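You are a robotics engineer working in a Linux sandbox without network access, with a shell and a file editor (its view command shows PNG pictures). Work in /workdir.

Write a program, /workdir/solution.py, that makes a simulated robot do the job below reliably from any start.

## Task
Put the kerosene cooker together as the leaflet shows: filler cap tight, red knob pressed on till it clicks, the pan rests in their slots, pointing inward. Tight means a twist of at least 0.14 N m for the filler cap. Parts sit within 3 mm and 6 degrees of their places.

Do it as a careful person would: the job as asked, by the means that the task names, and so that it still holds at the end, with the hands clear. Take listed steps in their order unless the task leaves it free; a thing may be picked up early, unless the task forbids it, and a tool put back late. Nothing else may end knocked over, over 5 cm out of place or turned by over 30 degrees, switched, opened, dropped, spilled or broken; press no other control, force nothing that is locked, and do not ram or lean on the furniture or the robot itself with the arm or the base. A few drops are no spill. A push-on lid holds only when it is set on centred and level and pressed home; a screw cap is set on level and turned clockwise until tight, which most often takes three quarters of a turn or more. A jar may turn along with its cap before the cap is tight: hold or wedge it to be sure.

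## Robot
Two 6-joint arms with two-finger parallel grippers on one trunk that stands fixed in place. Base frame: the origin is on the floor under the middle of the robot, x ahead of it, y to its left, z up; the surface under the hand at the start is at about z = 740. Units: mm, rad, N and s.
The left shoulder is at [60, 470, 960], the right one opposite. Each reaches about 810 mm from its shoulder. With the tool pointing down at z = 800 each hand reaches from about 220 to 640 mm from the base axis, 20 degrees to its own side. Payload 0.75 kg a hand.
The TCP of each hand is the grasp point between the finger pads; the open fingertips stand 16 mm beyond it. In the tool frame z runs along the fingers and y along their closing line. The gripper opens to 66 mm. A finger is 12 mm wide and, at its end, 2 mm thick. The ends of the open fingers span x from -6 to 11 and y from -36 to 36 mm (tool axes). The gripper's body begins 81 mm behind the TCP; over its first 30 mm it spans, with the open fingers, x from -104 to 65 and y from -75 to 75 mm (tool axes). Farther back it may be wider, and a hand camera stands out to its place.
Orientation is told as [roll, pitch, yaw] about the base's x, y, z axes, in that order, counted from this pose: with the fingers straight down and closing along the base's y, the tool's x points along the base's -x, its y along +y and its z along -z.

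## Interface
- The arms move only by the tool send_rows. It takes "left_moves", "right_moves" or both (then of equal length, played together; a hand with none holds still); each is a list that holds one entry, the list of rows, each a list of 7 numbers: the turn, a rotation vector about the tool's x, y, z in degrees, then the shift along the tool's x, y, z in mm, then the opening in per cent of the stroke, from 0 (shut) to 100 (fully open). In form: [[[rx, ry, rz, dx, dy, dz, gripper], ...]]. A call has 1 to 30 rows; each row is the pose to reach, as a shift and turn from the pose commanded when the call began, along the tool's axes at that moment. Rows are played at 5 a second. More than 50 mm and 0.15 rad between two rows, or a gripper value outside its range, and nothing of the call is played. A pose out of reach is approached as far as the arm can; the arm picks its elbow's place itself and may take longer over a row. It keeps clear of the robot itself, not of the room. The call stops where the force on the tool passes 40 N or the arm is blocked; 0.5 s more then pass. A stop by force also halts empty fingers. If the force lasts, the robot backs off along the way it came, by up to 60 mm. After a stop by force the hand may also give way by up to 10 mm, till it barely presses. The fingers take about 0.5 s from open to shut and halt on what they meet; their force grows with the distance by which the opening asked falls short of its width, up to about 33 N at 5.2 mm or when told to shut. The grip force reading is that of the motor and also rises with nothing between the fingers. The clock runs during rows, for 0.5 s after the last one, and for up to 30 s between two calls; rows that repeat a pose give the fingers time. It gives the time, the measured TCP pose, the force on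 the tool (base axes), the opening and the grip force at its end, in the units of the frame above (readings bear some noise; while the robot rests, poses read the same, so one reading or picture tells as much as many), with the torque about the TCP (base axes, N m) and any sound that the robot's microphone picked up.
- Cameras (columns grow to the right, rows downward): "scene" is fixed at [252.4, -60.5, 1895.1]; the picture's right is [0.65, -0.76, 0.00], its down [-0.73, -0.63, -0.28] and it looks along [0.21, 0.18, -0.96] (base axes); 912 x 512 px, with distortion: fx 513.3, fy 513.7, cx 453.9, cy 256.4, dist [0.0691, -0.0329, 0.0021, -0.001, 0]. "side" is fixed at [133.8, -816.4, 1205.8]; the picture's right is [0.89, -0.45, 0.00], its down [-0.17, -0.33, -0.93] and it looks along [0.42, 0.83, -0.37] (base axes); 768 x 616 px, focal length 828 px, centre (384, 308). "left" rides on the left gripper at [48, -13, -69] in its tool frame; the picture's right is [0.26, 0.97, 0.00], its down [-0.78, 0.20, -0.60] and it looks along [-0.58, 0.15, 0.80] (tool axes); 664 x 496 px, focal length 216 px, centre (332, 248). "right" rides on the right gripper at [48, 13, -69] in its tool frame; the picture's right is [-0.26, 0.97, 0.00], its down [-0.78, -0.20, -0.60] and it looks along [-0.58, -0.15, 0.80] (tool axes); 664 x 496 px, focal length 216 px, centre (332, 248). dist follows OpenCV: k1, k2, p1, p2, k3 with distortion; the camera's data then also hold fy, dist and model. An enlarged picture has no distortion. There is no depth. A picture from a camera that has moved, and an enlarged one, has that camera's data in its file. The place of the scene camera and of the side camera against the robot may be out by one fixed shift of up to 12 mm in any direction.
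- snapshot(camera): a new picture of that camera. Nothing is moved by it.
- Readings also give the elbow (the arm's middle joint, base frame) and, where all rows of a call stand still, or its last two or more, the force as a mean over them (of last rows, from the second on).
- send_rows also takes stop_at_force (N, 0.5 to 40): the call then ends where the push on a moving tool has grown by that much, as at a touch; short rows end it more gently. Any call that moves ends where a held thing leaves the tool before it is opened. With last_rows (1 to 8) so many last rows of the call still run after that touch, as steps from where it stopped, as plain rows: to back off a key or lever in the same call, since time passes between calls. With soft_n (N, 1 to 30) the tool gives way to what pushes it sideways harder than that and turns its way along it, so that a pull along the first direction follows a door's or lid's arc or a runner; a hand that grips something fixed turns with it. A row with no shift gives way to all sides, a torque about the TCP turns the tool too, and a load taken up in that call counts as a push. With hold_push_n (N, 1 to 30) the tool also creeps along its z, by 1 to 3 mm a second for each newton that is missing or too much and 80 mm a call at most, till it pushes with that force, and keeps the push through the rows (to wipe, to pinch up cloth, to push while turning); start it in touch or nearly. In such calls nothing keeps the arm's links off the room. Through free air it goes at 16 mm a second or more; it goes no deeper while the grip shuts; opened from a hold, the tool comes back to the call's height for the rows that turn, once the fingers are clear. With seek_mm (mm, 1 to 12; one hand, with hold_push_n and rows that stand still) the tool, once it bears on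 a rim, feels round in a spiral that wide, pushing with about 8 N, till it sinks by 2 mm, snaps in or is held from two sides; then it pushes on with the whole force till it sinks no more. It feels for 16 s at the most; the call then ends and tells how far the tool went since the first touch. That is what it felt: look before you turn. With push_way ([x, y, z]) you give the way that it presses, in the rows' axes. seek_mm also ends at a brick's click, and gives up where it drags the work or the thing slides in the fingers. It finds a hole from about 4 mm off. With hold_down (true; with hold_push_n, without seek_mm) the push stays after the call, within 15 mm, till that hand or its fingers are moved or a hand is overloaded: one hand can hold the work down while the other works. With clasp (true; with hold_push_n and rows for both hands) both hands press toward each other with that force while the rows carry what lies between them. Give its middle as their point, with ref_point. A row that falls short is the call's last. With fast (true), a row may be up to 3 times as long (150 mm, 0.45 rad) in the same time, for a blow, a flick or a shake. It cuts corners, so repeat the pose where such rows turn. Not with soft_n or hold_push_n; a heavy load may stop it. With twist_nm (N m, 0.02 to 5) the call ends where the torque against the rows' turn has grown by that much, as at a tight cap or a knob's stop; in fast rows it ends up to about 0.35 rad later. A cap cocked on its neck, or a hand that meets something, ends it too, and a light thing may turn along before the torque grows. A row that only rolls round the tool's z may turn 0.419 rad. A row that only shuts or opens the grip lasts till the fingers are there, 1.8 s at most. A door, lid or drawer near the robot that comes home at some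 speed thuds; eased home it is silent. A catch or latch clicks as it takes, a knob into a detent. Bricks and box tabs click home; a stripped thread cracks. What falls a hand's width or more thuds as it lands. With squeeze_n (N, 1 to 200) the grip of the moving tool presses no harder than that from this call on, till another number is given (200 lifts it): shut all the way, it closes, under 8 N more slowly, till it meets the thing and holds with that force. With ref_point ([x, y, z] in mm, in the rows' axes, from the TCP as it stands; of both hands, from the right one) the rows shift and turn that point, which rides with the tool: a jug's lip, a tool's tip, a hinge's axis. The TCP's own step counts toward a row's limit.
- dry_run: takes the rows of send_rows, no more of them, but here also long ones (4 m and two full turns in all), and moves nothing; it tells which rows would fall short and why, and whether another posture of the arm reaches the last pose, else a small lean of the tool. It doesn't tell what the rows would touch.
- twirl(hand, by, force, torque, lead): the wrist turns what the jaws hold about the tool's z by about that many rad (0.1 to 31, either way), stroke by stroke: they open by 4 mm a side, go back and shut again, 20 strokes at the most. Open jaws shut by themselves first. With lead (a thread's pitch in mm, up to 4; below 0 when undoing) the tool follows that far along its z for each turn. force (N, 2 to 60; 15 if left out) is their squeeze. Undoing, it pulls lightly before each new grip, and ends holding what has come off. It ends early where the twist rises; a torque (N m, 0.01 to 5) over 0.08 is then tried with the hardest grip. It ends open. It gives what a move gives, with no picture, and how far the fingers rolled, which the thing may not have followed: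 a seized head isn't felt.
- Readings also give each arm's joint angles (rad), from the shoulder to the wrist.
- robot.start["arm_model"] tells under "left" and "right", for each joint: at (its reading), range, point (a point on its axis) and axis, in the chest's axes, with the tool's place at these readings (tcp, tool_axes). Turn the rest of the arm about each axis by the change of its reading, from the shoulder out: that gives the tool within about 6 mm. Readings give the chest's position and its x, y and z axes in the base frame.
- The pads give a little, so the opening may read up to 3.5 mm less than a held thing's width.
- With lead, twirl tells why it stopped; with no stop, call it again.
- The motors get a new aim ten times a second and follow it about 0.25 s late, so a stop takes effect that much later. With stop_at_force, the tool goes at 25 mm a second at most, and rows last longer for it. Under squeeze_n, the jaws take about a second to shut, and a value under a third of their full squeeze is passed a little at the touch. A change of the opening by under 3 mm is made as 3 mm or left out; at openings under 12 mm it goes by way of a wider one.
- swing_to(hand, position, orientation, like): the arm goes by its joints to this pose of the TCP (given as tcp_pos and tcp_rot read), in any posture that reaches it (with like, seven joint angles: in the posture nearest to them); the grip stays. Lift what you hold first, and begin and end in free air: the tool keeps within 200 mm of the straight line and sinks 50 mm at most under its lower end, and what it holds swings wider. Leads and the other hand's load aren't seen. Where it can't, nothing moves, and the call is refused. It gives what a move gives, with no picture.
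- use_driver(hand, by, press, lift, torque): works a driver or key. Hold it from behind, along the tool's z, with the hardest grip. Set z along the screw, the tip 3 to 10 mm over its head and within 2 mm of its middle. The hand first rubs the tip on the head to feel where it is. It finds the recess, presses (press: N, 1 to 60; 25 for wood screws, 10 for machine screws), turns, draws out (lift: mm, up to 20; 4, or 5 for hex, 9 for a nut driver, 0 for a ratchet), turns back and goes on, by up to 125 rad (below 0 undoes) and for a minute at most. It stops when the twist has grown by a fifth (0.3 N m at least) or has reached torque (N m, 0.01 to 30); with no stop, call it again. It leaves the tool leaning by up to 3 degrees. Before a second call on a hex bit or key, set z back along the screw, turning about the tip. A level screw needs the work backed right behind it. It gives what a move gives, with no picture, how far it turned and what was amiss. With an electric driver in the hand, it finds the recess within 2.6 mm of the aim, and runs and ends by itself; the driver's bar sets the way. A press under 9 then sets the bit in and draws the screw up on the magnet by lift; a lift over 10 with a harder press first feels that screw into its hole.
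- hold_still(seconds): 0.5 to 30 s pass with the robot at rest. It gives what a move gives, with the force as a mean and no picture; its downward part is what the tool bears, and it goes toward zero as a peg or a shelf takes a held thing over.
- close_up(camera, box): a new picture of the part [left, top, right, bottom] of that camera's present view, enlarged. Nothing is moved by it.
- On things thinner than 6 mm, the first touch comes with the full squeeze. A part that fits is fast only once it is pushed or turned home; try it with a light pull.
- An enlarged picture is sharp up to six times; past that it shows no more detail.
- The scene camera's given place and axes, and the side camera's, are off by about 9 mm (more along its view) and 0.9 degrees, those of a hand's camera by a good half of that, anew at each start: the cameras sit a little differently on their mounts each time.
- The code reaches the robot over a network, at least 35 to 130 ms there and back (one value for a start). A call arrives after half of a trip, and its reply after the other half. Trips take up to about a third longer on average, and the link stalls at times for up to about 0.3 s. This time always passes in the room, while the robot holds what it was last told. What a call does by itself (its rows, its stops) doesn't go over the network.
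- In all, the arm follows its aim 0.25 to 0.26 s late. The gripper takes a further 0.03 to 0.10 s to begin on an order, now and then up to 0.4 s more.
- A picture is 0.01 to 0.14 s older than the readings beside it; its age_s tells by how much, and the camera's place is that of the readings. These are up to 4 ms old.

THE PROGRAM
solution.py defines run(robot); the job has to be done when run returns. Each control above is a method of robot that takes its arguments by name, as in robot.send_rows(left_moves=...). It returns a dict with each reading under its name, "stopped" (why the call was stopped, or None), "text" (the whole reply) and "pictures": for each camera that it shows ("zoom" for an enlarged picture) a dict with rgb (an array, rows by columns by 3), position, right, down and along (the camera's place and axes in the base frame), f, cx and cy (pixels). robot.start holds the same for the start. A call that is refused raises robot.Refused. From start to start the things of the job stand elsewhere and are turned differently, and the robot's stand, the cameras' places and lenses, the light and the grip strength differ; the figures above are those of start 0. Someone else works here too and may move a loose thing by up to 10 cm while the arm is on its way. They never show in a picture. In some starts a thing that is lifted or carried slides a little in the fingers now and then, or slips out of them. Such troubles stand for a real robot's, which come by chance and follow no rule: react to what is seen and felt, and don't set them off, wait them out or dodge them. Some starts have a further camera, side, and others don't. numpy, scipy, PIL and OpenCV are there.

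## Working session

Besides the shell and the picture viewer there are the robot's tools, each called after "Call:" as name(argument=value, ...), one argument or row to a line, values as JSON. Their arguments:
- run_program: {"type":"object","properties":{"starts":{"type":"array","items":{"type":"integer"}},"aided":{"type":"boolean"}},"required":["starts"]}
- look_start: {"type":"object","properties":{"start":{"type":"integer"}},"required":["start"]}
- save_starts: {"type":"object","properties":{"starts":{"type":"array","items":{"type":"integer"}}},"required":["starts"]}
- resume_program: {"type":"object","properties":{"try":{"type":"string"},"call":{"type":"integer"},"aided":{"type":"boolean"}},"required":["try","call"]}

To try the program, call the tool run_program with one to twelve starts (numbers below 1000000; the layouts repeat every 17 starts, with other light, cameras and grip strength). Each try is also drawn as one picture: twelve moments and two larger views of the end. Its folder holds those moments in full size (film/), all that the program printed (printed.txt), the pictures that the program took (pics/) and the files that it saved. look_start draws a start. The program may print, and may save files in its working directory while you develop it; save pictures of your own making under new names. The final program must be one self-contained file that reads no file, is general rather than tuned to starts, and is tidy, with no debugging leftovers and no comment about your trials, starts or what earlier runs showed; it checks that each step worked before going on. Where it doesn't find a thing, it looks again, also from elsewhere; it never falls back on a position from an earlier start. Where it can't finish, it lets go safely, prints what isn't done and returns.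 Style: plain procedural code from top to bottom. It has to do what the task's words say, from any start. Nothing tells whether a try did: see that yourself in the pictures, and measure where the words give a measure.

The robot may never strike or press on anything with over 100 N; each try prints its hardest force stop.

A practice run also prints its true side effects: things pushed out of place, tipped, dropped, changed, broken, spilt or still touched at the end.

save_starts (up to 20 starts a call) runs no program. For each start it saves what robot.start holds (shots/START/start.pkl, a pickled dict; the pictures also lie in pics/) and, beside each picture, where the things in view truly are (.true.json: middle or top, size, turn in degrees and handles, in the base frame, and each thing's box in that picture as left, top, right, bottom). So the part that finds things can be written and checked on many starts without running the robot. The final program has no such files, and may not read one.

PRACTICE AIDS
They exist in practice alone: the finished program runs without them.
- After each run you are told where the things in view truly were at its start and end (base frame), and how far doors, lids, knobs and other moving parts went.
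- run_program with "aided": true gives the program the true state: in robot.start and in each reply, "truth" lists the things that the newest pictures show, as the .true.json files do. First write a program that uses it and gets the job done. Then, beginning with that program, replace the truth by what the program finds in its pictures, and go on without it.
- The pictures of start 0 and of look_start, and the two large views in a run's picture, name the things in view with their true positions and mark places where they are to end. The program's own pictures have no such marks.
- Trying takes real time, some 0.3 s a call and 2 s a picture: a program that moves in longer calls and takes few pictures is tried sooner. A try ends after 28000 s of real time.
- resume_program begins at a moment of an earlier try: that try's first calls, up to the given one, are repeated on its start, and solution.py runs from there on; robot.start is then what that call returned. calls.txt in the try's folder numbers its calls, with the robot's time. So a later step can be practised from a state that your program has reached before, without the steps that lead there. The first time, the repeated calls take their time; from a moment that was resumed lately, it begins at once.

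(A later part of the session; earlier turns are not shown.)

View /workdir/tmp/m.png

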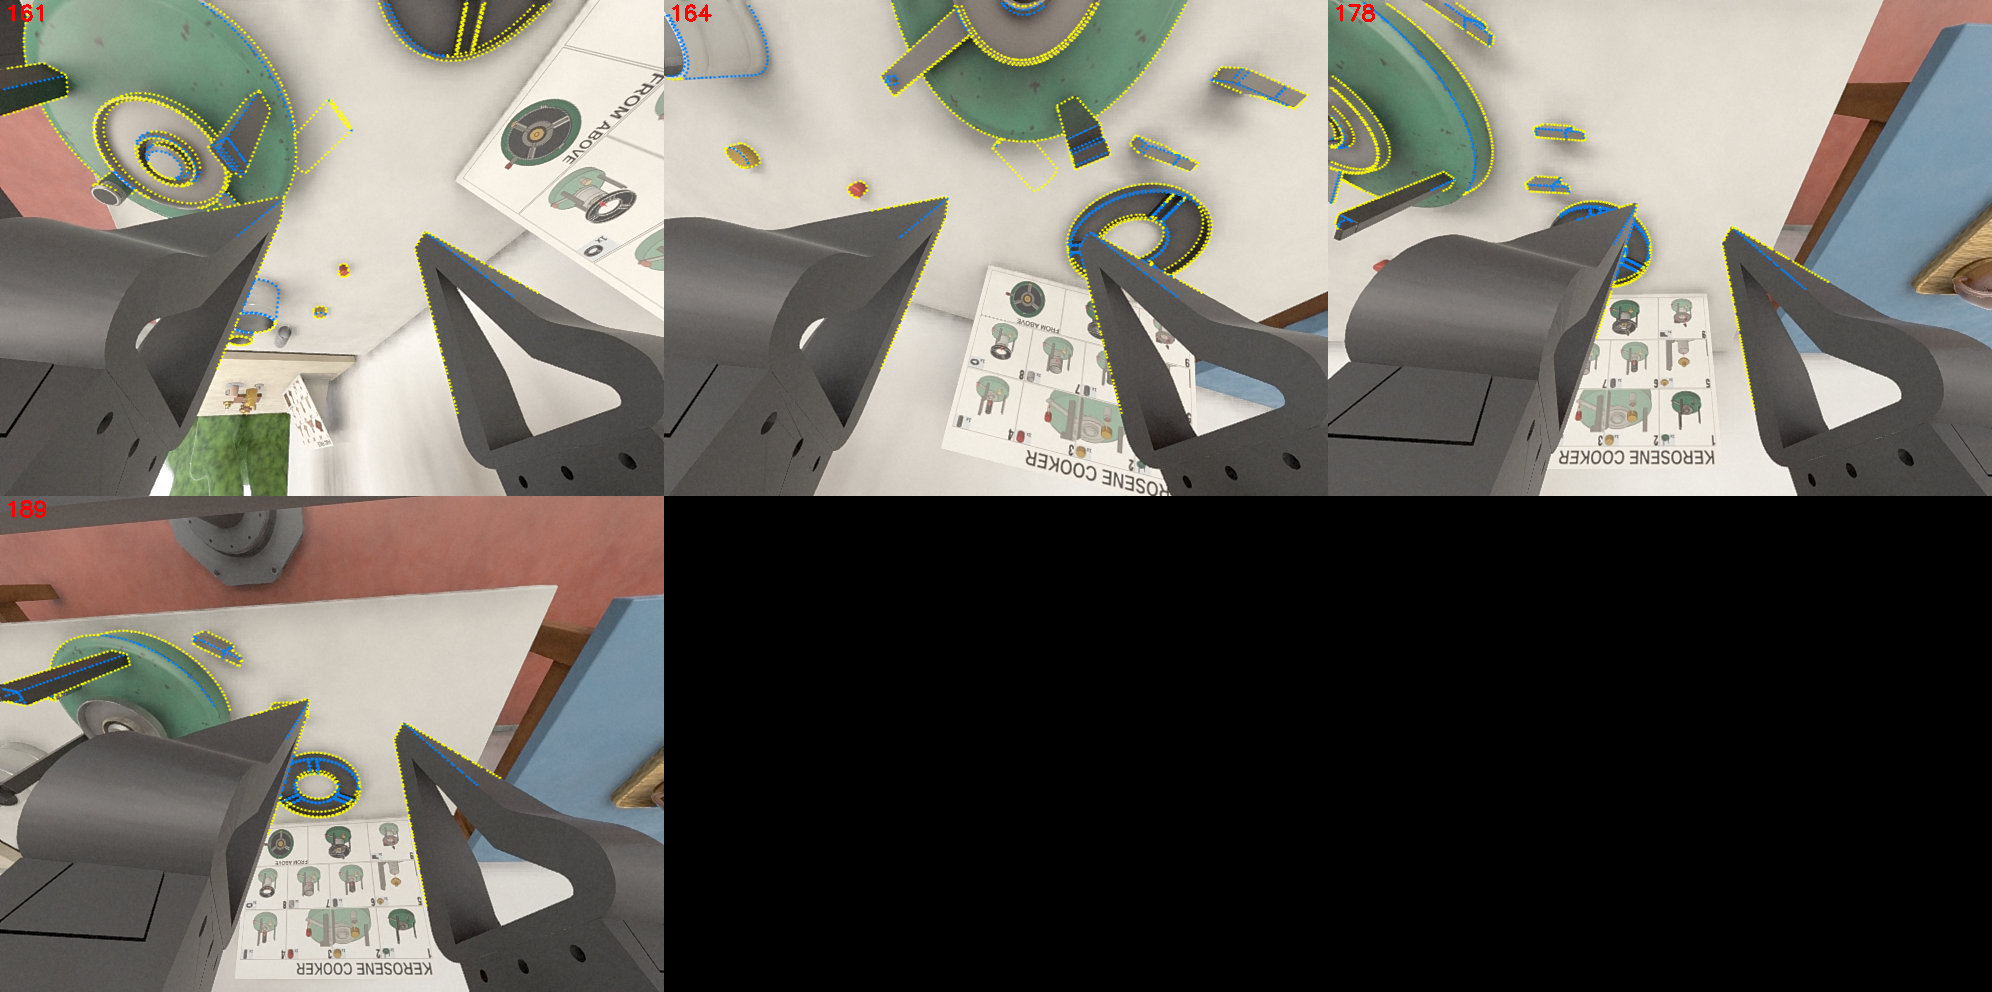

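```bash
cd /workdir && ls && cat dev/final.sh && cat dev/b.sh && wc -l src/*.py && diff -rq src src_054; cp final_054.py solution.py
```

```text
__pycache__
dev
final.py
final_044.py
final_049.py
final_054.py
pics
runs
shots
solution.py
src
src_031b
src_036
src_039
src_042
src_049
src_054
src_sim
start0
tmp
#!/bin/bash
# tidy build
cd /workdir; python3 - <<'PY'
import glob,re
s='\n\n\n'.join(open(f).read().strip('\n') for f in sorted(glob.glob('src/[a-y]_*.py')))+'\n'
s=''.join(l for l in s.splitlines(True) if '# DEBUG' not in l)
assert not re.search(r'\b(say|remember|checkpoint|VERB|RESUME|Logged|debug_stop|tr)\b\(?',s.replace('says','')), re.findall(r'.*\b(?:say|remember|checkpoint|VERB|RESUME|Logged|debug_stop|tr)\b.*',s)
open('final.py','w').write(s); compile(s,'final.py','exec'); print(len(s.splitlines()),'lines, longest',max(map(len,s.splitlines())))
PY
#!/bin/bash
# b.sh MAXTROUBLES [run call] : debug build of the whole program
cd /workdir; R=None; [ -n "$2" ] && R="('$2',$3)"
(cat src/[a-y]_*.py; echo; cat dev/logger.py; echo "MAXTROUBLES=$1; RESUME=$R") > solution.py; python3 -m py_compile solution.py
    89 src/a_head.py
   134 src/b_shapes.py
   261 src/c_vision.py
   201 src/d_arm.py
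   238 src/e_map.py
   123 src/f_look.py
   473 src/g_plan.py
   129 src/h_work.py
   268 src/i_mount.py
  1916 total
Files src/g_plan.py and src_054/g_plan.py differ
Files src/h_work.py and src_054/h_work.py differ
Files src/i_mount.py and src_054/i_mount.py differ
```

```bash
cd /workdir && cat tmp/lys.py; cat src/f_look.py; diff src src_054
```

```text
exec(open('/workdir/dev/lab.py').read())
import copy
cases=[]
for d in sorted(glob.glob('/workdir/runs/0[345]*_start*')):
    try: L=pickle.load(open(d+'/log.pkl','rb')); st=pickle.load(open(d+'/states.pkl','rb'))
    except Exception: continue
    if d.split('/')[-1][:3] in ('033','034','035'): continue
    sc=[e for e in L if e['name']=='snapshot' and e['args']['camera']=='scene']
    for n,e in enumerate(sc):
        ly=[x for x in e['reply'].get('truth') or [] if 'sleeve' in x['name'] and 80<x['tilt']<100 and x['centre'][2]<775]
        if ly: cases.append((d,n,e['n'],ly[0],e['reply']['truth'])); break
pickle.dump(cases,open('/workdir/tmp/lys.pkl','wb')); ims=[]
for d,n,call,x,truth in cases:
    st=pickle.load(open(d+'/states.pkl','rb')); k=max(k for k in st if k<call); job=copy.deepcopy(st[k]); job['robot']=Replay(d,n); job.setdefault('false finds',[])
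    pic=enlarged_picture(job,'scene',job['scene']); name=kind_of(x['name']); t=job['things'][name]; t['pose']=t['grip']=t['seat']=None
    tk=[y for y in truth if 'tank' in y['name']][0]; off=job['things']['tank']['pose'][:2,3]-truthT(tk)[:2,3]; p=np.array(x['centre'][:2])+off
    o=offers_for(job,without_known(job,pic),'lying '+name)
    print(d[-12:],name,p.round(),[(round(s,2),int(norm(q[:2,3]-p))) for s,q,_ in o],flush=True)
    u=pixels(pic,moved(pic['view'],(*p,760))).astype(int); im=rgb_of(pic)[:,:,::-1].astype(np.uint8); im=cv2.copyMakeBorder(im,110,110,110,110,0)[u[1]:u[1]+220,u[0]:u[0]+220]
    im=cv2.resize(im,None,fx=1.3,fy=1.3); cv2.putText(im,d[-12:],(3,14),0,.5,(0,0,255)); ims.append(im)
while len(ims)%6: ims.append(ims[0]*0)
cv2.imwrite('/workdir/tmp/m.png',np.vstack([np.hstack(ims[i:i+6]) for i in range(0,len(ims),6)]))
# ---------------------------------------------------------------- looking with a hand camera

PADS = (2.3, 0, 11)
WELL_FITTED = 0.85


def finger_bodies(arm):
    return [(FINGERS[side], arm["mount"] @ shift(0, side * arm["width"] / 2)) for side in (-1, 1)]


def held_bodies(arm):
    return [(LOOSE_SHAPES[arm["holds"]["kind"]], arm["mount"] @ arm["holds"]["grip"])] if arm["holds"] else []


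def view_of(arm):
    return arm["mount"] @ inv(tool_pose(arm))


def find_fingers(job, arm, picture):
    """Learn from the empty fingers how the camera sits on the hand, if they show better than they did so far."""
    result = fit(picture, finger_bodies(arm), bodies_of(standing(job), view_of(arm)), arm["mount"] @ shift(z=-70), spread(0.5, 5))
    say("fingers", result["share"], result["step"] * (57, 57, 57, 1, 1, 1))  # DEBUG
    if result["share"].min() > arm["fitted"]:
        arm["mount"], arm["fitted"] = result["change"] @ arm["mount"], result["share"].min()


def squared(grip, planned):
    """The grip, less what the pads do not allow: from the planned one it can only turn about their closing line and shift across it."""
    pads = shift(*PADS)
    return pads @ pose_of(step_of(inv(pads) @ grip @ inv(planned) @ pads) * (0, 1, 0, 1, 0, 1)) @ inv(pads) @ planned


def slid_by(kind, grip):
    """How far a part with this grip has sunk in the fingers."""
    return moved(inv(grip), PADS)[2] - HOLDS[kind][0][2]


def find_grip(job, arm, picture):
    """Learn how the part sits in the fingers: about as before, or, where that fits clearly better, slid down; hardly ever up.

    Where bare metal mirrors its surroundings, its edges count whichever side of them is darker.
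    """
    thing, others, pivot = arm["holds"], finger_bodies(arm) + bodies_of(standing(job), view_of(arm)), arm["mount"] @ shift(*PADS)
    down = np.r_[0, 0, 0, 8 * tool_pose(arm)[2, :3]]
    guesses = ((0.05, thing["grip"], spread((1.5, 3, 2), (1.5, 0.7, 1.5)) / (10 if thing["fitted"] else 1)),
               (0, squared(thing["grip"], thing["planned"]), spread((1, 5, 1.5), (1.5, 0.7, 1.5)) + np.outer(down, down)))
    for shading, least in ((1, 0.65), (0, 0.48)):
        tried = []
        for bonus, grip, prior in guesses:
            body = arm["mount"] @ grip
            result = fit(dict(picture, shading=shading), [(LOOSE_SHAPES[thing["kind"]], body)], others, pivot, prior)
            grip = inv(arm["mount"]) @ result["change"] @ body
            tried.append((result["score"] + bonus + 0.08 * min(slid_by(thing["kind"], grip) + 3, 0), result["score"], grip))
        _, score, grip = max(tried, key=lambda item: item[0])
        say(("free", "grip")[shading] + " %.2f %.2f" % (tried[0][1], tried[1][1]), step_of(inv(shift(*PADS)) @ grip @ inv(thing["grip"]) @ shift(*PADS)) * (57, 57, 57, 1, 1, 1))  # DEBUG
        if score > least and holds_firmly(arm, thing):
            thing["grip"], thing["fitted"] = grip, score
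            return
    thing["fitted"] = None
    raise Trouble(f"the {thing['name']} is not seen in the fingers")


def locate(job, arm, picture, things, looseness):
    """Fit things to the picture, and share the mismatch between the arm's errors and the first thing's place."""
    basis, view = error_basis(arm, arm["joints"]), view_of(arm)
    carry = carry_of(inv(tool_pose(arm)) @ shift(*things[0]["pose"][:3, 3]))
    doubt = arm["doubt"] + np.diag(np.r_[0.0003 * FIXED_ERRORS ** 2, 0.3 * LOCAL_ERRORS ** 2])
    prior = basis @ doubt @ basis.T + carry @ looseness @ carry.T
    others = finger_bodies(arm) + held_bodies(arm) + bodies_of(standing(job, but=things), view)
    result = fit(picture, bodies_of(things, view), others, arm["mount"], prior)
    say(things[0]["name"], len(things), "%.2f %d" % (result["score"], result["length"].sum()), result["step"] * (57, 57, 57, 1, 1, 1))  # DEBUG
    if result["score"] < (0.3 if picture["shading"] else 0.5) or result["length"].sum() < 40:
        return False
    pull, link = np.linalg.solve(prior, result["step"]), doubt @ basis.T
    arm["errors"] = arm["errors"] - link @ pull
    doubt = doubt - link @ np.linalg.solve(np.eye(6) + result["gained"] @ prior, result["gained"]) @ link.T
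    arm["doubt"] = (doubt + doubt.T) / 2
    step, pose = looseness @ carry.T @ pull, things[0]["pose"]
    put(job, things[0], shift(*pose[:3, 3]) @ pose_of(step) @ frame(pose[:3, :3]))
    return True


def look(job, arm, target=None, doubtful=()):
    """Take a picture and learn from it where the hand is, how it holds its part and where the target stands."""
    picture = picture_of(job["robot"].snapshot(camera=arm["hand"])["pictures"][arm["hand"]])
    say("\nlook", job["robot"].n)  # DEBUG
    kept = kept_errors(arm, arm["joints"])
    arm["errors"], arm["looked from"] = arm["errors"] * kept, arm["joints"]
    arm["doubt"] = arm["doubt"] * np.outer(kept, kept) + np.diag((1 - kept ** 2) * np.r_[FIXED_ERRORS, LOCAL_ERRORS] ** 2)
    if arm["holds"] and arm["holds"]["fitted"] is not None:
        find_grip(job, arm, picture)
    if not arm["holds"] and arm["fitted"] < WELL_FITTED:
        find_fingers(job, arm, picture)
    group = [thing for thing in with_mounted(job, target) if not among(thing, doubtful)] if target else []
    landmarks = standing(job, but=[*group, *doubtful])
    if landmarks:
        locate(job, arm, picture, landmarks, spread(0, 0))
    remember(job, arm, picture)  # DEBUG
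    if target:
        blinkered = arm["holds"] and "ring" in (target["kind"], arm["holds"]["kind"])
        turn, place = target["kind"] in NOT_ROUND and not blinkered, target["pose"][:3, 3]
        found = any(locate(job, arm, dict(picture, shading=shading), group, spread((0, 0, turn * mm), (mm, mm, 0)))
                    for shading, mm in ((1, 2), (1, 10), (0, 3)))
        if not found or norm(target["pose"][:3, 3] - place) > 15:
            raise Trouble(f"the {target['name']} is not where it was")
    remember(job, arm, picture)  # DEBUG
    return picture


def measure(job, arm, picture, thing):
    """Where a part that stands on the tank truly is, or None if it is not seen there."""
    view = view_of(arm)
    body = view @ thing["pose"]
    others = finger_bodies(arm) + held_bodies(arm) + bodies_of(standing(job, but=[thing]), view)
    prior = spread((2, 2, 3 * (thing["kind"] in NOT_ROUND)), (1.5, 1.5, 3))
    for shading, looseness, least in ((1, 1, 0.3), (0, 1, 0.8), (1, 16, 0.4)):
        result = fit(dict(picture, shading=shading), [(SHAPES[thing["kind"]], body)], others, body, looseness * prior)
        say("measure %.2f %d" % (result["score"], result["length"].sum()), result["step"] * (57, 57, 57, 1, 1, 1))  # DEBUG
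        if result["score"] > least:
            return inv(view) @ result["change"] @ body
    return None


diff src/g_plan.py src_054/g_plan.py
224,236c224,226
<     """The poses in which a part may be taken, with their costs.
< 
<     A lying round part looks the same when rolled, as far as the lower finger stays off the table;
<     a rest turns and tips between fingers that close on it askew.
<     """
<     kind, poses = thing["kind"], same_poses(thing["kind"], thing["pose"])
<     if kind.startswith("lying"):
<         middle = shift(*SHAPES[kind]["middle"])
<         rolls = np.linspace(-1, 1, 7) * np.arcsin(min((middle[2, 3] - 9) / (HOLDS[kind][2] / 2 + 1), 0.5 if kind == "lying drum" else 1))
<         starts = [pose @ middle @ spin(roll, (1, 0, 0)) @ inv(middle) for pose in poses for roll in rolls]
<         return np.array(starts), np.tile(8 * abs(rolls), len(poses))[:, None]
<     if kind != "rest" or thing["seat"] is not None:
<         return poses, 0.0
---
>     """The poses in which a part may be taken, with their costs; a rest turns and tips between fingers that close on it askew."""
>     if thing["kind"] != "rest" or thing["seat"] is not None:
>         return same_poses(thing["kind"], thing["pose"]), 0.0
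264,267c254
<     """For each pose of a part and each grip, how awkward it is to work there; infinite where it cannot be done.
< 
<     A pose of the hand counts as the more awkward, the more often a setback has come again near it.
<     """
---
>     """For each pose of a part and each grip, how awkward it is to work there; infinite where it cannot be done."""
275,276d261
<     repeats = sum(np.exp(-(((tools - pose)[:, :3] * (2, 2, 2, 0.01)) ** 2).sum((1, 2))) for pose in job["mishaps"])
<     costs += 3 * np.maximum(repeats - 1, 0)
diff src/h_work.py src_054/h_work.py
29c29
<     aslant = thing["kind"] == "lying drum" or lean(thing["pose"]) > 0.1 or (thing["kind"] in FALLEN and abs(grip[2, 1]) > 0.1)
---
>     aslant = thing["kind"] == "lying drum" or lean(thing["pose"]) > 0.1
diff src/i_mount.py src_054/i_mount.py
114,115c114,115
<     """Tell whether the parts that sit loosely on the cooker have all stayed in place, but for those that later ones hide."""
<     things, count = job["things"], len(to_do(job))
---
>     """Check that the parts that sit loosely on the cooker have stayed in place, but for those that later ones hide."""
>     things = job["things"]
118d117
<     return len(to_do(job)) == count
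175,176d173
<         if thing["kind"] == "ring" and not review(job):
<             return None
238c235
<     job = {"robot": robot, "scene": None, "heard": "", "caution": 0, "drags": 0, "false finds": [], "mishaps": [],
---
>     job = {"robot": robot, "scene": None, "heard": "", "caution": 0, "drags": 0, "false finds": [],
252c249
<             if not to_do(job):
---
>             if thing["done"] and (thing["kind"] == "drum" or not to_do(job)):
258d254
<             job["mishaps"] += [tool_pose(arm) for arm in job["arms"].values()]
```

```bash
cd /workdir && cat src/e_map.py; cat src/h_work.py
```

```text
# ---------------------------------------------------------------- the map
# A thing has a name, a kind and a pose; while it is in doubt how it lies, it may be any of a list of kinds.
# A mounted one has a seat on the tank, a held one a grip in the tool.

PARTS = ("cap", "knob", "narrow sleeve", "spreader", "wide sleeve", "drum", "ring", "rest 1", "rest 2", "rest 3")
FOOTPRINTS = {**{kind: norm(shape["corners"][:, :2], axis=1).max() for kind, shape in SHAPES.items()}, "tank": 117}
OBLONG = ("rest", *[kind for kind in FALLEN if "upturned" not in kind])
NOT_ROUND = ("tank", "ring", *OBLONG)
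ALL_TURNS = np.radians(np.arange(-180, 180, 4))


def new_thing(name):
    kind = name.rstrip(" 123")
    return {"name": name, "upright": kind, "kind": kind, "may be": [kind], "in doubt": kind == "rest",
            "pose": None, "seat": None, "grip": None, "done": False, "toll": 3.0 if name == "ring" else 1.2, "patience": 32}


def suspect(thing):
    """Allow that a part has fallen over."""
    thing["may be"], thing["in doubt"] = [kind for kind in SHAPES if kind.endswith(thing["upright"])], True


def among(thing, things):
    return any(thing is other for other in things)


def standing(job, but=()):
    """The things that are on the map and in no hand."""
    return [thing for thing in job["things"].values() if thing["pose"] is not None and thing["grip"] is None and not among(thing, but)]


def with_mounted(job, thing):
    """A thing and what it bears: the tank all that is mounted, the ring its rests."""
    return [thing] + [other for other in job["things"].values()
                      if other["seat"] is not None and (thing["kind"] == "tank" or bearer_of(job, other) is thing)]


def bearer_of(job, thing):
    return job["things"]["ring" if thing["upright"] == "rest" else "tank"]


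def model_of(job, thing):
    """The bodies of a thing and of what is mounted on it, in its own frame."""
    return [(SHAPES[other["kind"]], np.eye(4) if other is thing else other["seat"]) for other in with_mounted(job, thing)]


def bodies_of(things, view):
    return [(SHAPES[thing["kind"]], view @ thing["pose"]) for thing in things]


def put(job, thing, pose):
    """Enter a thing's pose in the map; what it bears goes with it."""
    tank, change = job["things"]["tank"], None if thing["pose"] is None else pose @ inv(thing["pose"])
    for other in with_mounted(job, thing):
        other["pose"] = pose if other is thing else pose @ other["seat"] if thing is tank else change @ other["pose"]
        if other["seat"] is not None:
            other["seat"] = inv(tank["pose"]) @ other["pose"]


def table_grid():
    return np.stack(np.meshgrid(np.arange(200, 860, 4.0), np.arange(-650, 650, 4.0), TABLE), -1)[:, :, 0]


def enlarged_picture(job, camera, view=None):
    """The table as a camera sees it, three times as large, put together from close-ups of equal brightness."""
    whole = job["robot"].snapshot(camera=camera)["pictures"][camera]
    size, plain = np.array(whole["rgb"].shape[1::-1]), picture_of(whole)
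    view = inv(plain["pose"]) if view is None else view
    spots = pixels(plain, moved(view, table_grid()[::4, ::4].reshape(-1, 3)))
    canvas = np.zeros((*(3 * size[::-1]), 3), np.float32)
    for cell in np.ndindex(3, 3):
        left, top, right, bottom = box = [int(value) for edge in (0.01, 0.35) for value in (0.32 * np.array(cell) + edge) * size]
        if ((spots > box[:2]) & (spots < box[2:])).all(1).sum() > 40:
            tile = job["robot"].close_up(camera=camera, box=box)["pictures"]["zoom"]
            gain = np.percentile(whole["rgb"][top:bottom, left:right], 70) / np.percentile(tile["rgb"], 70)
            scale = 3 * plain["f"] / tile["f"]
            offset = 3 * plain["centre"] - 0.5 - scale * (np.array([tile["cx"], tile["cy"]]) - 0.5)
            cv2.warpAffine(np.float32(gain * tile["rgb"]), np.c_[np.eye(2) * scale, offset], canvas.shape[1::-1], canvas,
                           cv2.INTER_LINEAR, cv2.BORDER_TRANSPARENT)
    picture = picture_of(dict(whole, rgb=canvas, f=3 * plain["f"], cx=3 * whole["cx"], cy=3 * whole["cy"]))
    spots = pixels(picture, moved(view, table_grid()[40:-40, 15:-40]))
    white = np.percentile(sample(picture, spots, 2)[in_view(picture, spots)], 60, axis=0)
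    return dict(picture, view=view, fingers=[], white=white, edges=sharp_edges(picture))


def find_top(job, picture):
    """Note the outline of the table top."""
    grid = table_grid()
    light = sample(picture, pixels(picture, moved(picture["view"], grid)), 2)
    _, labels, stats, _ = cv2.connectedComponentsWithStats((norm(light - picture["white"], axis=2) < 0.5).astype(np.uint8))
    job["top"] = ConvexHull(grid[labels == 1 + stats[1:, 4].argmax(), :2]).equations


def inside_top(job, places):
    """How far places lie inside the table's outline."""
    return -(places[..., :2] @ job["top"][:, :2].T + job["top"][:, 2]).max(-1)


def off_leaflet(x, y, z):
    """How far points are from the room at the back of the table in which the leaflet stands."""
    return np.maximum(np.maximum(685 + 0.4 * (z - TABLE) - x, -80 - y), z - 1010)


def busy_places(job, picture, kind):
    """Places on the table, 4 mm apart, where there is room for this kind of thing and more than the bare top shows."""
    grid = table_grid()
    probes = moved(picture["view"], grid + (70 * (kind == "ring"), 0, 0.8 * SHAPES[kind]["middle"][2]))
    spots = pixels(picture, probes)
    busy = (norm(sample(picture, spots, 2) - picture["white"], axis=2) > 0.6).astype(np.uint8)
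    busy = (cv2.dilate(busy, np.ones((3, 3))) > 0) & in_view(picture, spots, 30) & (off_leaflet(*grid.T).T > -25)
    for other in standing(job):
        busy &= norm(grid[..., :2] - other["pose"][:2, 3], axis=2) > FOOTPRINTS[other["kind"]]
    hidden = np.isfinite(cast(picture["fingers"] + bodies_of(standing(job), picture["view"]), unit(probes[busy]))[0])
    return grid[busy][~hidden & (inside_top(job, grid[busy]) > 0), :2]


def without_known(job, picture):
    """The picture, less the sharp edges of the things on the map."""
    free = np.ones(picture["edges"].shape[1:], np.uint8)
    for shape, pose in bodies_of(standing(job), picture["view"]):
        points = moved(pose, shape["corners"])
        if points[:, 2].min() > 10:
            cv2.fillConvexPoly(free, cv2.convexHull(np.int32(pixels(picture, points) / 2)), 0)
    return dict(picture, edges=picture["edges"] * cv2.erode(free, np.ones((7, 7))))


def candidates(picture, model, stances, places, count):
    """The best few poses for a model, tried at every place in every stance."""
    found, cells, view = [], np.unique(places // 120, axis=0, return_inverse=True)[1].ravel(), picture["view"]
    for cell in np.unique(cells):
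        here = places[cells == cell]
        middle = here.mean(0)
        changes = np.tile(np.eye(4), (len(here), 1, 1))
        changes[:, :3, 3] = (here - middle) @ view[:3, :2].T
        for stance in stances:
            bodies = placed(model, view @ on_table(*middle) @ stance)
            rates = rate_colours(picture, colour_marks(picture, bodies, [], 120), changes, 1)
            if rates.max() > 0.35:
                rates = rates * (0.1 + rate_outlines(picture, edge_marks(picture, bodies[:1], [], 80), changes))
                found += [(rates[i], on_table(*here[i]) @ stance) for i in np.argsort(-rates)[:3]]
    best = []
    for _, pose in sorted(found, key=lambda item: -item[0]):
        if len(best) < count and all(norm(other[:3, 3] - pose[:3, 3]) > 18 for other in best):
            if VERB: print('   cand %.2f' % _, pose[:2, 3], np.degrees(heading(pose)).round())  # DEBUG
            best.append(pose)
    return best


def best_turn(picture, model, pose, angles=ALL_TURNS):
    """Of these turns about its own axis, the one at which a model with a round outline fits best."""
    body = picture["view"] @ pose
    body = fit(picture, placed(model, body), [], body, spread(0, (4, 4, 6)))["change"] @ body
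    rates = [rate_poses(picture, edge_marks(picture, placed(model, body @ spin(a)), [], 400), np.eye(4)[None], 2)[0] for a in angles]
    return on_table(*(inv(picture["view"]) @ body)[:2, 3], angles[np.argmax(rates)])


def judge(job, picture, model, pose, prior):
    """Fit a model from this pose, with and without regard to light and dark; gives how sure its place is, and the fitted pose."""
    view, still, tried = picture["view"], np.eye(4)[None], []
    others, pivot = picture["fingers"] + bodies_of(standing(job), view), view @ shift(*moved(pose, model[0][0]["middle"]))
    for shading in (1, 0):
        result = fit(dict(picture, shading=shading), placed(model, view @ pose), others, pivot, prior)
        bodies = placed(model, result["change"] @ view @ pose)
        colours = rate_colours(picture, colour_marks(picture, bodies, others, 600), still, 1)[0]
        edges = rate_outlines(picture, edge_marks(picture, bodies, others, 200), still)[0]
        tried.append((np.sqrt(colours * result["score"]) * edges ** 2 * min(result["length"].sum() / 60, 1), inv(view) @ bodies[0][1]))
    return max(tried, key=lambda item: item[0])


def find_tank(job, picture, last_seen=None):
    """Find the tank; as it stands upright on the table, it also tells the camera's height and tilt."""
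    tank = job["things"]["tank"]
    model, angles = model_of(job, tank), ALL_TURNS if last_seen is None else heading(last_seen) + ALL_TURNS / 4
    poses = [best_turn(picture, model, pose, angles) for pose in candidates(picture, model, [np.eye(4)], busy_places(job, picture, "tank"), 2)]
    tried = [judge(job, picture, model, pose, spread((1, 1, 5), (3, 3, 10))) for pose in poses + [last_seen] if pose is not None]
    score, pose = max(tried, key=lambda item: item[0], default=(0, None))
    say("\ntank %.2f" % score)  # DEBUG
    if score > 0.2:
        put(job, tank, on_table(*pose[:2, 3], heading(pose)))
        picture["view"] = picture["view"] @ pose @ inv(tank["pose"])


def offers_for(job, picture, kind):
    """Poses on the table at which this kind of part may be, each with how sure it is."""
    model = [(SHAPES[kind], np.eye(4))]
    stances = [spin(angle) for angle in np.radians(np.arange(0, 360, 15 if kind in OBLONG else 360))]
    poses = candidates(picture, model, stances, busy_places(job, picture, kind), {"ring": 1, "rest": 6}.get(kind, 3))
    if kind == "ring":
        poses = [best_turn(picture, model, pose) for pose in poses]
    if kind == "rest":
        poses += [pose @ spin(np.pi) for pose in poses]
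    return [(*judge(job, picture, model, pose, spread((0, 0, 6 * (kind in NOT_ROUND)), (3, 3, 0))), kind) for pose in poses]


def find_fallen_ring(job, picture):
    """A ring that has fallen may lie on or lean against other things: try all slants along the ray through the largest dark patch."""
    ring, grid, view = job["things"]["ring"], table_grid(), picture["view"]
    tints = sample(picture, pixels(picture, moved(view, grid)), 1) - picture["white"]
    dark = (tints.mean(-1) < -0.75) & (tints.std(-1) < 0.13) & (inside_top(job, grid) > 0) & (off_leaflet(*grid.T).T > 0)
    place = grid.reshape(-1, 3)[cv2.blur(np.float32(dark), (40, 40)).argmax()]
    ray = inv(view)[:3, 3] - place
    poses = [shift(*(place + ray * height / ray[2])) @ spin(tilt, (np.cos(way), np.sin(way), 0))
             for tilt, height in ((0.25, 40), (0.25, 150), (0.7, 70), (1.1, 90)) for way in np.radians(range(0, 360, 45))]
    score, pose = 0, None
    for prior in (spread((12, 12, 35), (18, 18, 25)), spread((4, 4, 12), (5, 5, 12))):
        score, pose = max((judge(job, picture, model_of(job, ring), pose, prior) for pose in poses), key=lambda item: item[0])
        say("fallen ring %.2f" % score, pose[:3, 3].round(), "%.0f" % np.degrees(lean(pose)))  # DEBUG
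        poses = [pose @ spin(angle) for angle in np.radians(range(0, 120, 20))]
    if score > 0.3:
        ring["pose"] = pose


def missing_parts(job):
    return [thing for thing in job["things"].values()
            if thing["kind"] != "tank" and thing["pose"] is None and thing["seat"] is None and thing["grip"] is None]


def find_parts(job, picture, kinds, least):
    """Give each missing part of these kinds the surest pose that no other thing takes up."""
    kinds = sorted({kind for thing in missing_parts(job) for kind in thing["may be"]} & set(kinds))
    offers = [offer for kind in kinds for offer in offers_for(job, without_known(job, picture), kind)]
    for score, pose, kind in sorted(offers, key=lambda offer: -offer[0]):
        thing = next((thing for thing in missing_parts(job) if kind in thing["may be"]), None)
        free = all(norm(other["pose"][:2, 3] - pose[:2, 3]) > max(FOOTPRINTS[other["kind"]], FOOTPRINTS[kind]) for other in standing(job))
        if free and not thing and score > 0.15: say("spare", kind, "%.2f" % score, pose[:2, 3].round())  # DEBUG
        if score > least + 0.15 * any(norm(place - pose[:2, 3]) < 15 for place in job["false finds"]) and thing and free:
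            say(kind, "%.2f" % score, pose[:2, 3].round())  # DEBUG
            thing["kind"], thing["pose"] = kind, pose


def find_missing(job, picture, tank_last_seen=None):
    """Search a picture for what is not on the map, first for the things that are hardest to mistake."""
    if job["things"]["tank"]["pose"] is None:
        find_tank(job, picture, tank_last_seen)
    for kinds, least in ((["ring"], 0.2), ([kind for kind in SHAPES if "rest" not in kind], 0.3), (SHAPES, 0.25)):
        find_parts(job, picture, kinds, least)


# ---------------------------------------------------------------- taking and setting down

def goal_of(arm, target, offset, height):
    """The tool's pose at which it, or the part that it holds, is at an offset from the target, and raised by the height."""
    pose = shift(z=height) @ (target["pose"] @ offset if target else offset)
    return pose @ inv(arm["holds"]["grip"]) if arm["holds"] else pose


def working_point(arm):
    return arm["holds"]["grip"][:3, 3] if arm["holds"] else PADS


def align(job, arm, target, offset, height, mm):
    """Move, look and correct till the hand is that near to its goal."""
    for attempt in range(6):
        settle(job, arm, goal_of(arm, target, offset, height), 0.8 * mm, working_point(arm))
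        look(job, arm, target)
        miss, angle = miss_of(arm, goal_of(arm, target, offset, height), working_point(arm))
        say("miss", miss, "%.1f" % np.degrees(angle))  # DEBUG
        if norm(miss * (1, 1, 0.5)) < mm * (1 + attempt / 4) and angle < 0.015 * (1 + mm):
            return
    raise Trouble(f"the {arm['hand']} hand does not come to its place")


def take(job, arm, thing, grip):
    """Close the fingers on a thing, with the tool at this pose in the thing's frame; aslant on the drum's wall they need more room."""
    _, width, opening = HOLDS[thing["kind"]]
    opening += 17 * (thing["kind"] == "drum" and thing["seat"] is None and grip[2, 2] > -0.8)
    aslant = thing["kind"] == "lying drum" or lean(thing["pose"]) > 0.1 or (thing["kind"] in FALLEN and abs(grip[2, 1]) > 0.1)
    ready, rise = (grip @ shift(z=-30), 0) if aslant else (grip, rise_of(thing["kind"]) + 10)
    park_arms(job, but=arm)
    travel(job, arm, goal_of(arm, thing, ready, rise + 30), opening)
    look(job, arm, thing)
    align(job, arm, thing, ready, rise, min((opening - width) / 4, 3))
    align(job, arm, thing, grip, 0, 1.6)
    set_opening(job, arm, 0)
    say("width", arm["width"])  # DEBUG
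    if not holds_firmly(arm, thing):
        raise Trouble(f"the fingers missed the {thing['name']}")


def holds_firmly(arm, thing):
    width = HOLDS[thing["kind"]][1]
    return max(width - 5, 0.3) < arm["width"] < width + 4


def pick_up(job, thing, plan):
    arm, turn = plan["arm"], inv(thing["pose"]) @ plan["start"]
    take(job, arm, thing, turn @ plan["grip"])
    thing["planned"], thing["fitted"], thing["seat"], arm["holds"] = inv(plan["grip"]), 0, None, thing
    thing["grip"] = squared(inv(tool_pose(arm)) @ thing["pose"] @ turn, thing["planned"])
    glide(job, arm, shift(z=rise_of(thing["kind"]) + 10) @ tool_pose(arm), 8)
    look(job, arm)


def release(job, arm, opening, kind):
    """Open the fingers where they are, and rise above the kind of thing that they held."""
    drive(job, arm, [arm["joints"]])
    set_opening(job, arm, opening)
    glide(job, arm, lifted(arm, tool_pose(arm), rise_of(kind) + 12), 8)


def set_down(job, arm, spot, height):
    """Stand the held part on the table, feeling the way down from this height on."""
    thing, kind = arm["holds"], arm["holds"]["kind"]
    travel(job, arm, goal_of(arm, None, spot, height + 30))
    look(job, arm)
    align(job, arm, None, spot, height, 4)
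    creep(job, arm, goal_of(arm, None, spot, -2), working_point(arm), 4)
    pose, thing["grip"], arm["holds"] = tool_pose(arm) @ thing["grip"], None, None
    if lean(spot) > 1:
        pose, thing["kind"] = pose @ SHAPES[kind]["tip"], FALLEN[kind][0]
        suspect(thing)
    thing["pose"] = on_table(*pose[:2, 3], heading(pose))
    release(job, arm, HOLDS[kind][2], thing["kind"])
    look(job, arm, thing)


def move_part(job, thing, plan):
    """Take a part to another spot on the table; one that is still in the hand after a setback may hang lower than it seems."""
    if not np.isfinite(plan["cost"]):
        raise Trouble(f"there is no way to move the {thing['name']}")
    say("\n==== move", thing["name"], thing["kind"], plan["arm"]["hand"], plan["goal"][:2, 3], "%.1f" % plan["cost"], "lean %.0f" % np.degrees(lean(plan["goal"])), "tilt %.0f" % np.degrees(np.arccos(min(1, -plan["grip"][2, 2]))))  # DEBUG
    height = 12 if thing["grip"] is None else 34
    if thing["grip"] is None:
        pick_up(job, thing, plan)
    set_down(job, plan["arm"], plan["goal"], height)


def fetch(job, thing, avoid, cautions):
    """Set a part down within easy reach and clear of some columns, with the first caution that allows it; tells whether one did."""
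    inspect(job, thing)
    for caution in cautions:
        plan = plan_aside(dict(job, caution=caution), thing, nearest_arm(job, thing["pose"][:3, 3])["shoulder"], 430, avoid)
        if np.isfinite(plan["cost"]):
            move_part(job, thing, plan)
            return True
    return False


def drag_tank(job, drag):
    """Clear the way and fetch what would end out of reach, then draw the tank by a post, turning the hand as the tank turns."""
    tank, arm, grip = job["things"]["tank"], drag["arm"], drag["grip"]
    way = np.vstack([columns_of([dict(tank, pose=pose)]) for pose in drag["passed"]])
    for thing in drag["blockers"]:
        if not fetch(job, thing, way, [job["caution"]]):
            thing["toll"] += 6
            return
    for thing in standing(job, but=with_mounted(job, tank)):
        if far_off(supposing(job, "tank", drag["passed"][-1]), thing):
            fetch(job, thing, way, range(4))
    say("\n==== drag", arm["hand"], np.round(drag["way"]), drag["passed"][-1][:2, 3])  # DEBUG
    take(job, arm, tank, grip)
    job["drags"] += 1
    goal, sag = flat(moved(drag["passed"][-1] @ grip, PADS)), arm["sag"]
    for _ in range(int(abs(drag["way"]) / 12) + 5):
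        pads = flat(moved(tool_pose(arm), PADS))
        if abs(goal - pads) < 8 or abs(pads - flat(moved(tank["pose"] @ grip, PADS))) > 7:
            break
        step = (goal - pads) * min(20 / abs(goal - pads), 1)
        glide(job, arm, towed_pose(tank["pose"], drag["post"], step) @ grip, 8)
        put(job, tank, towed_pose(tank["pose"], drag["post"], flat(moved(tool_pose(arm), PADS)) - pads))
        look(job, arm, tank)
        say("at", tank["pose"][:2, 3], "%.0f" % np.degrees(heading(tank["pose"])), step_of(inv(tank["pose"] @ grip) @ tool_pose(arm)) * (57, 57, 57, 1, 1, 1), arm["width"])  # DEBUG
    arm["sag"] = sag
    release(job, arm, HOLDS["tank"][2], "tank")
    look(job, arm, tank)
```

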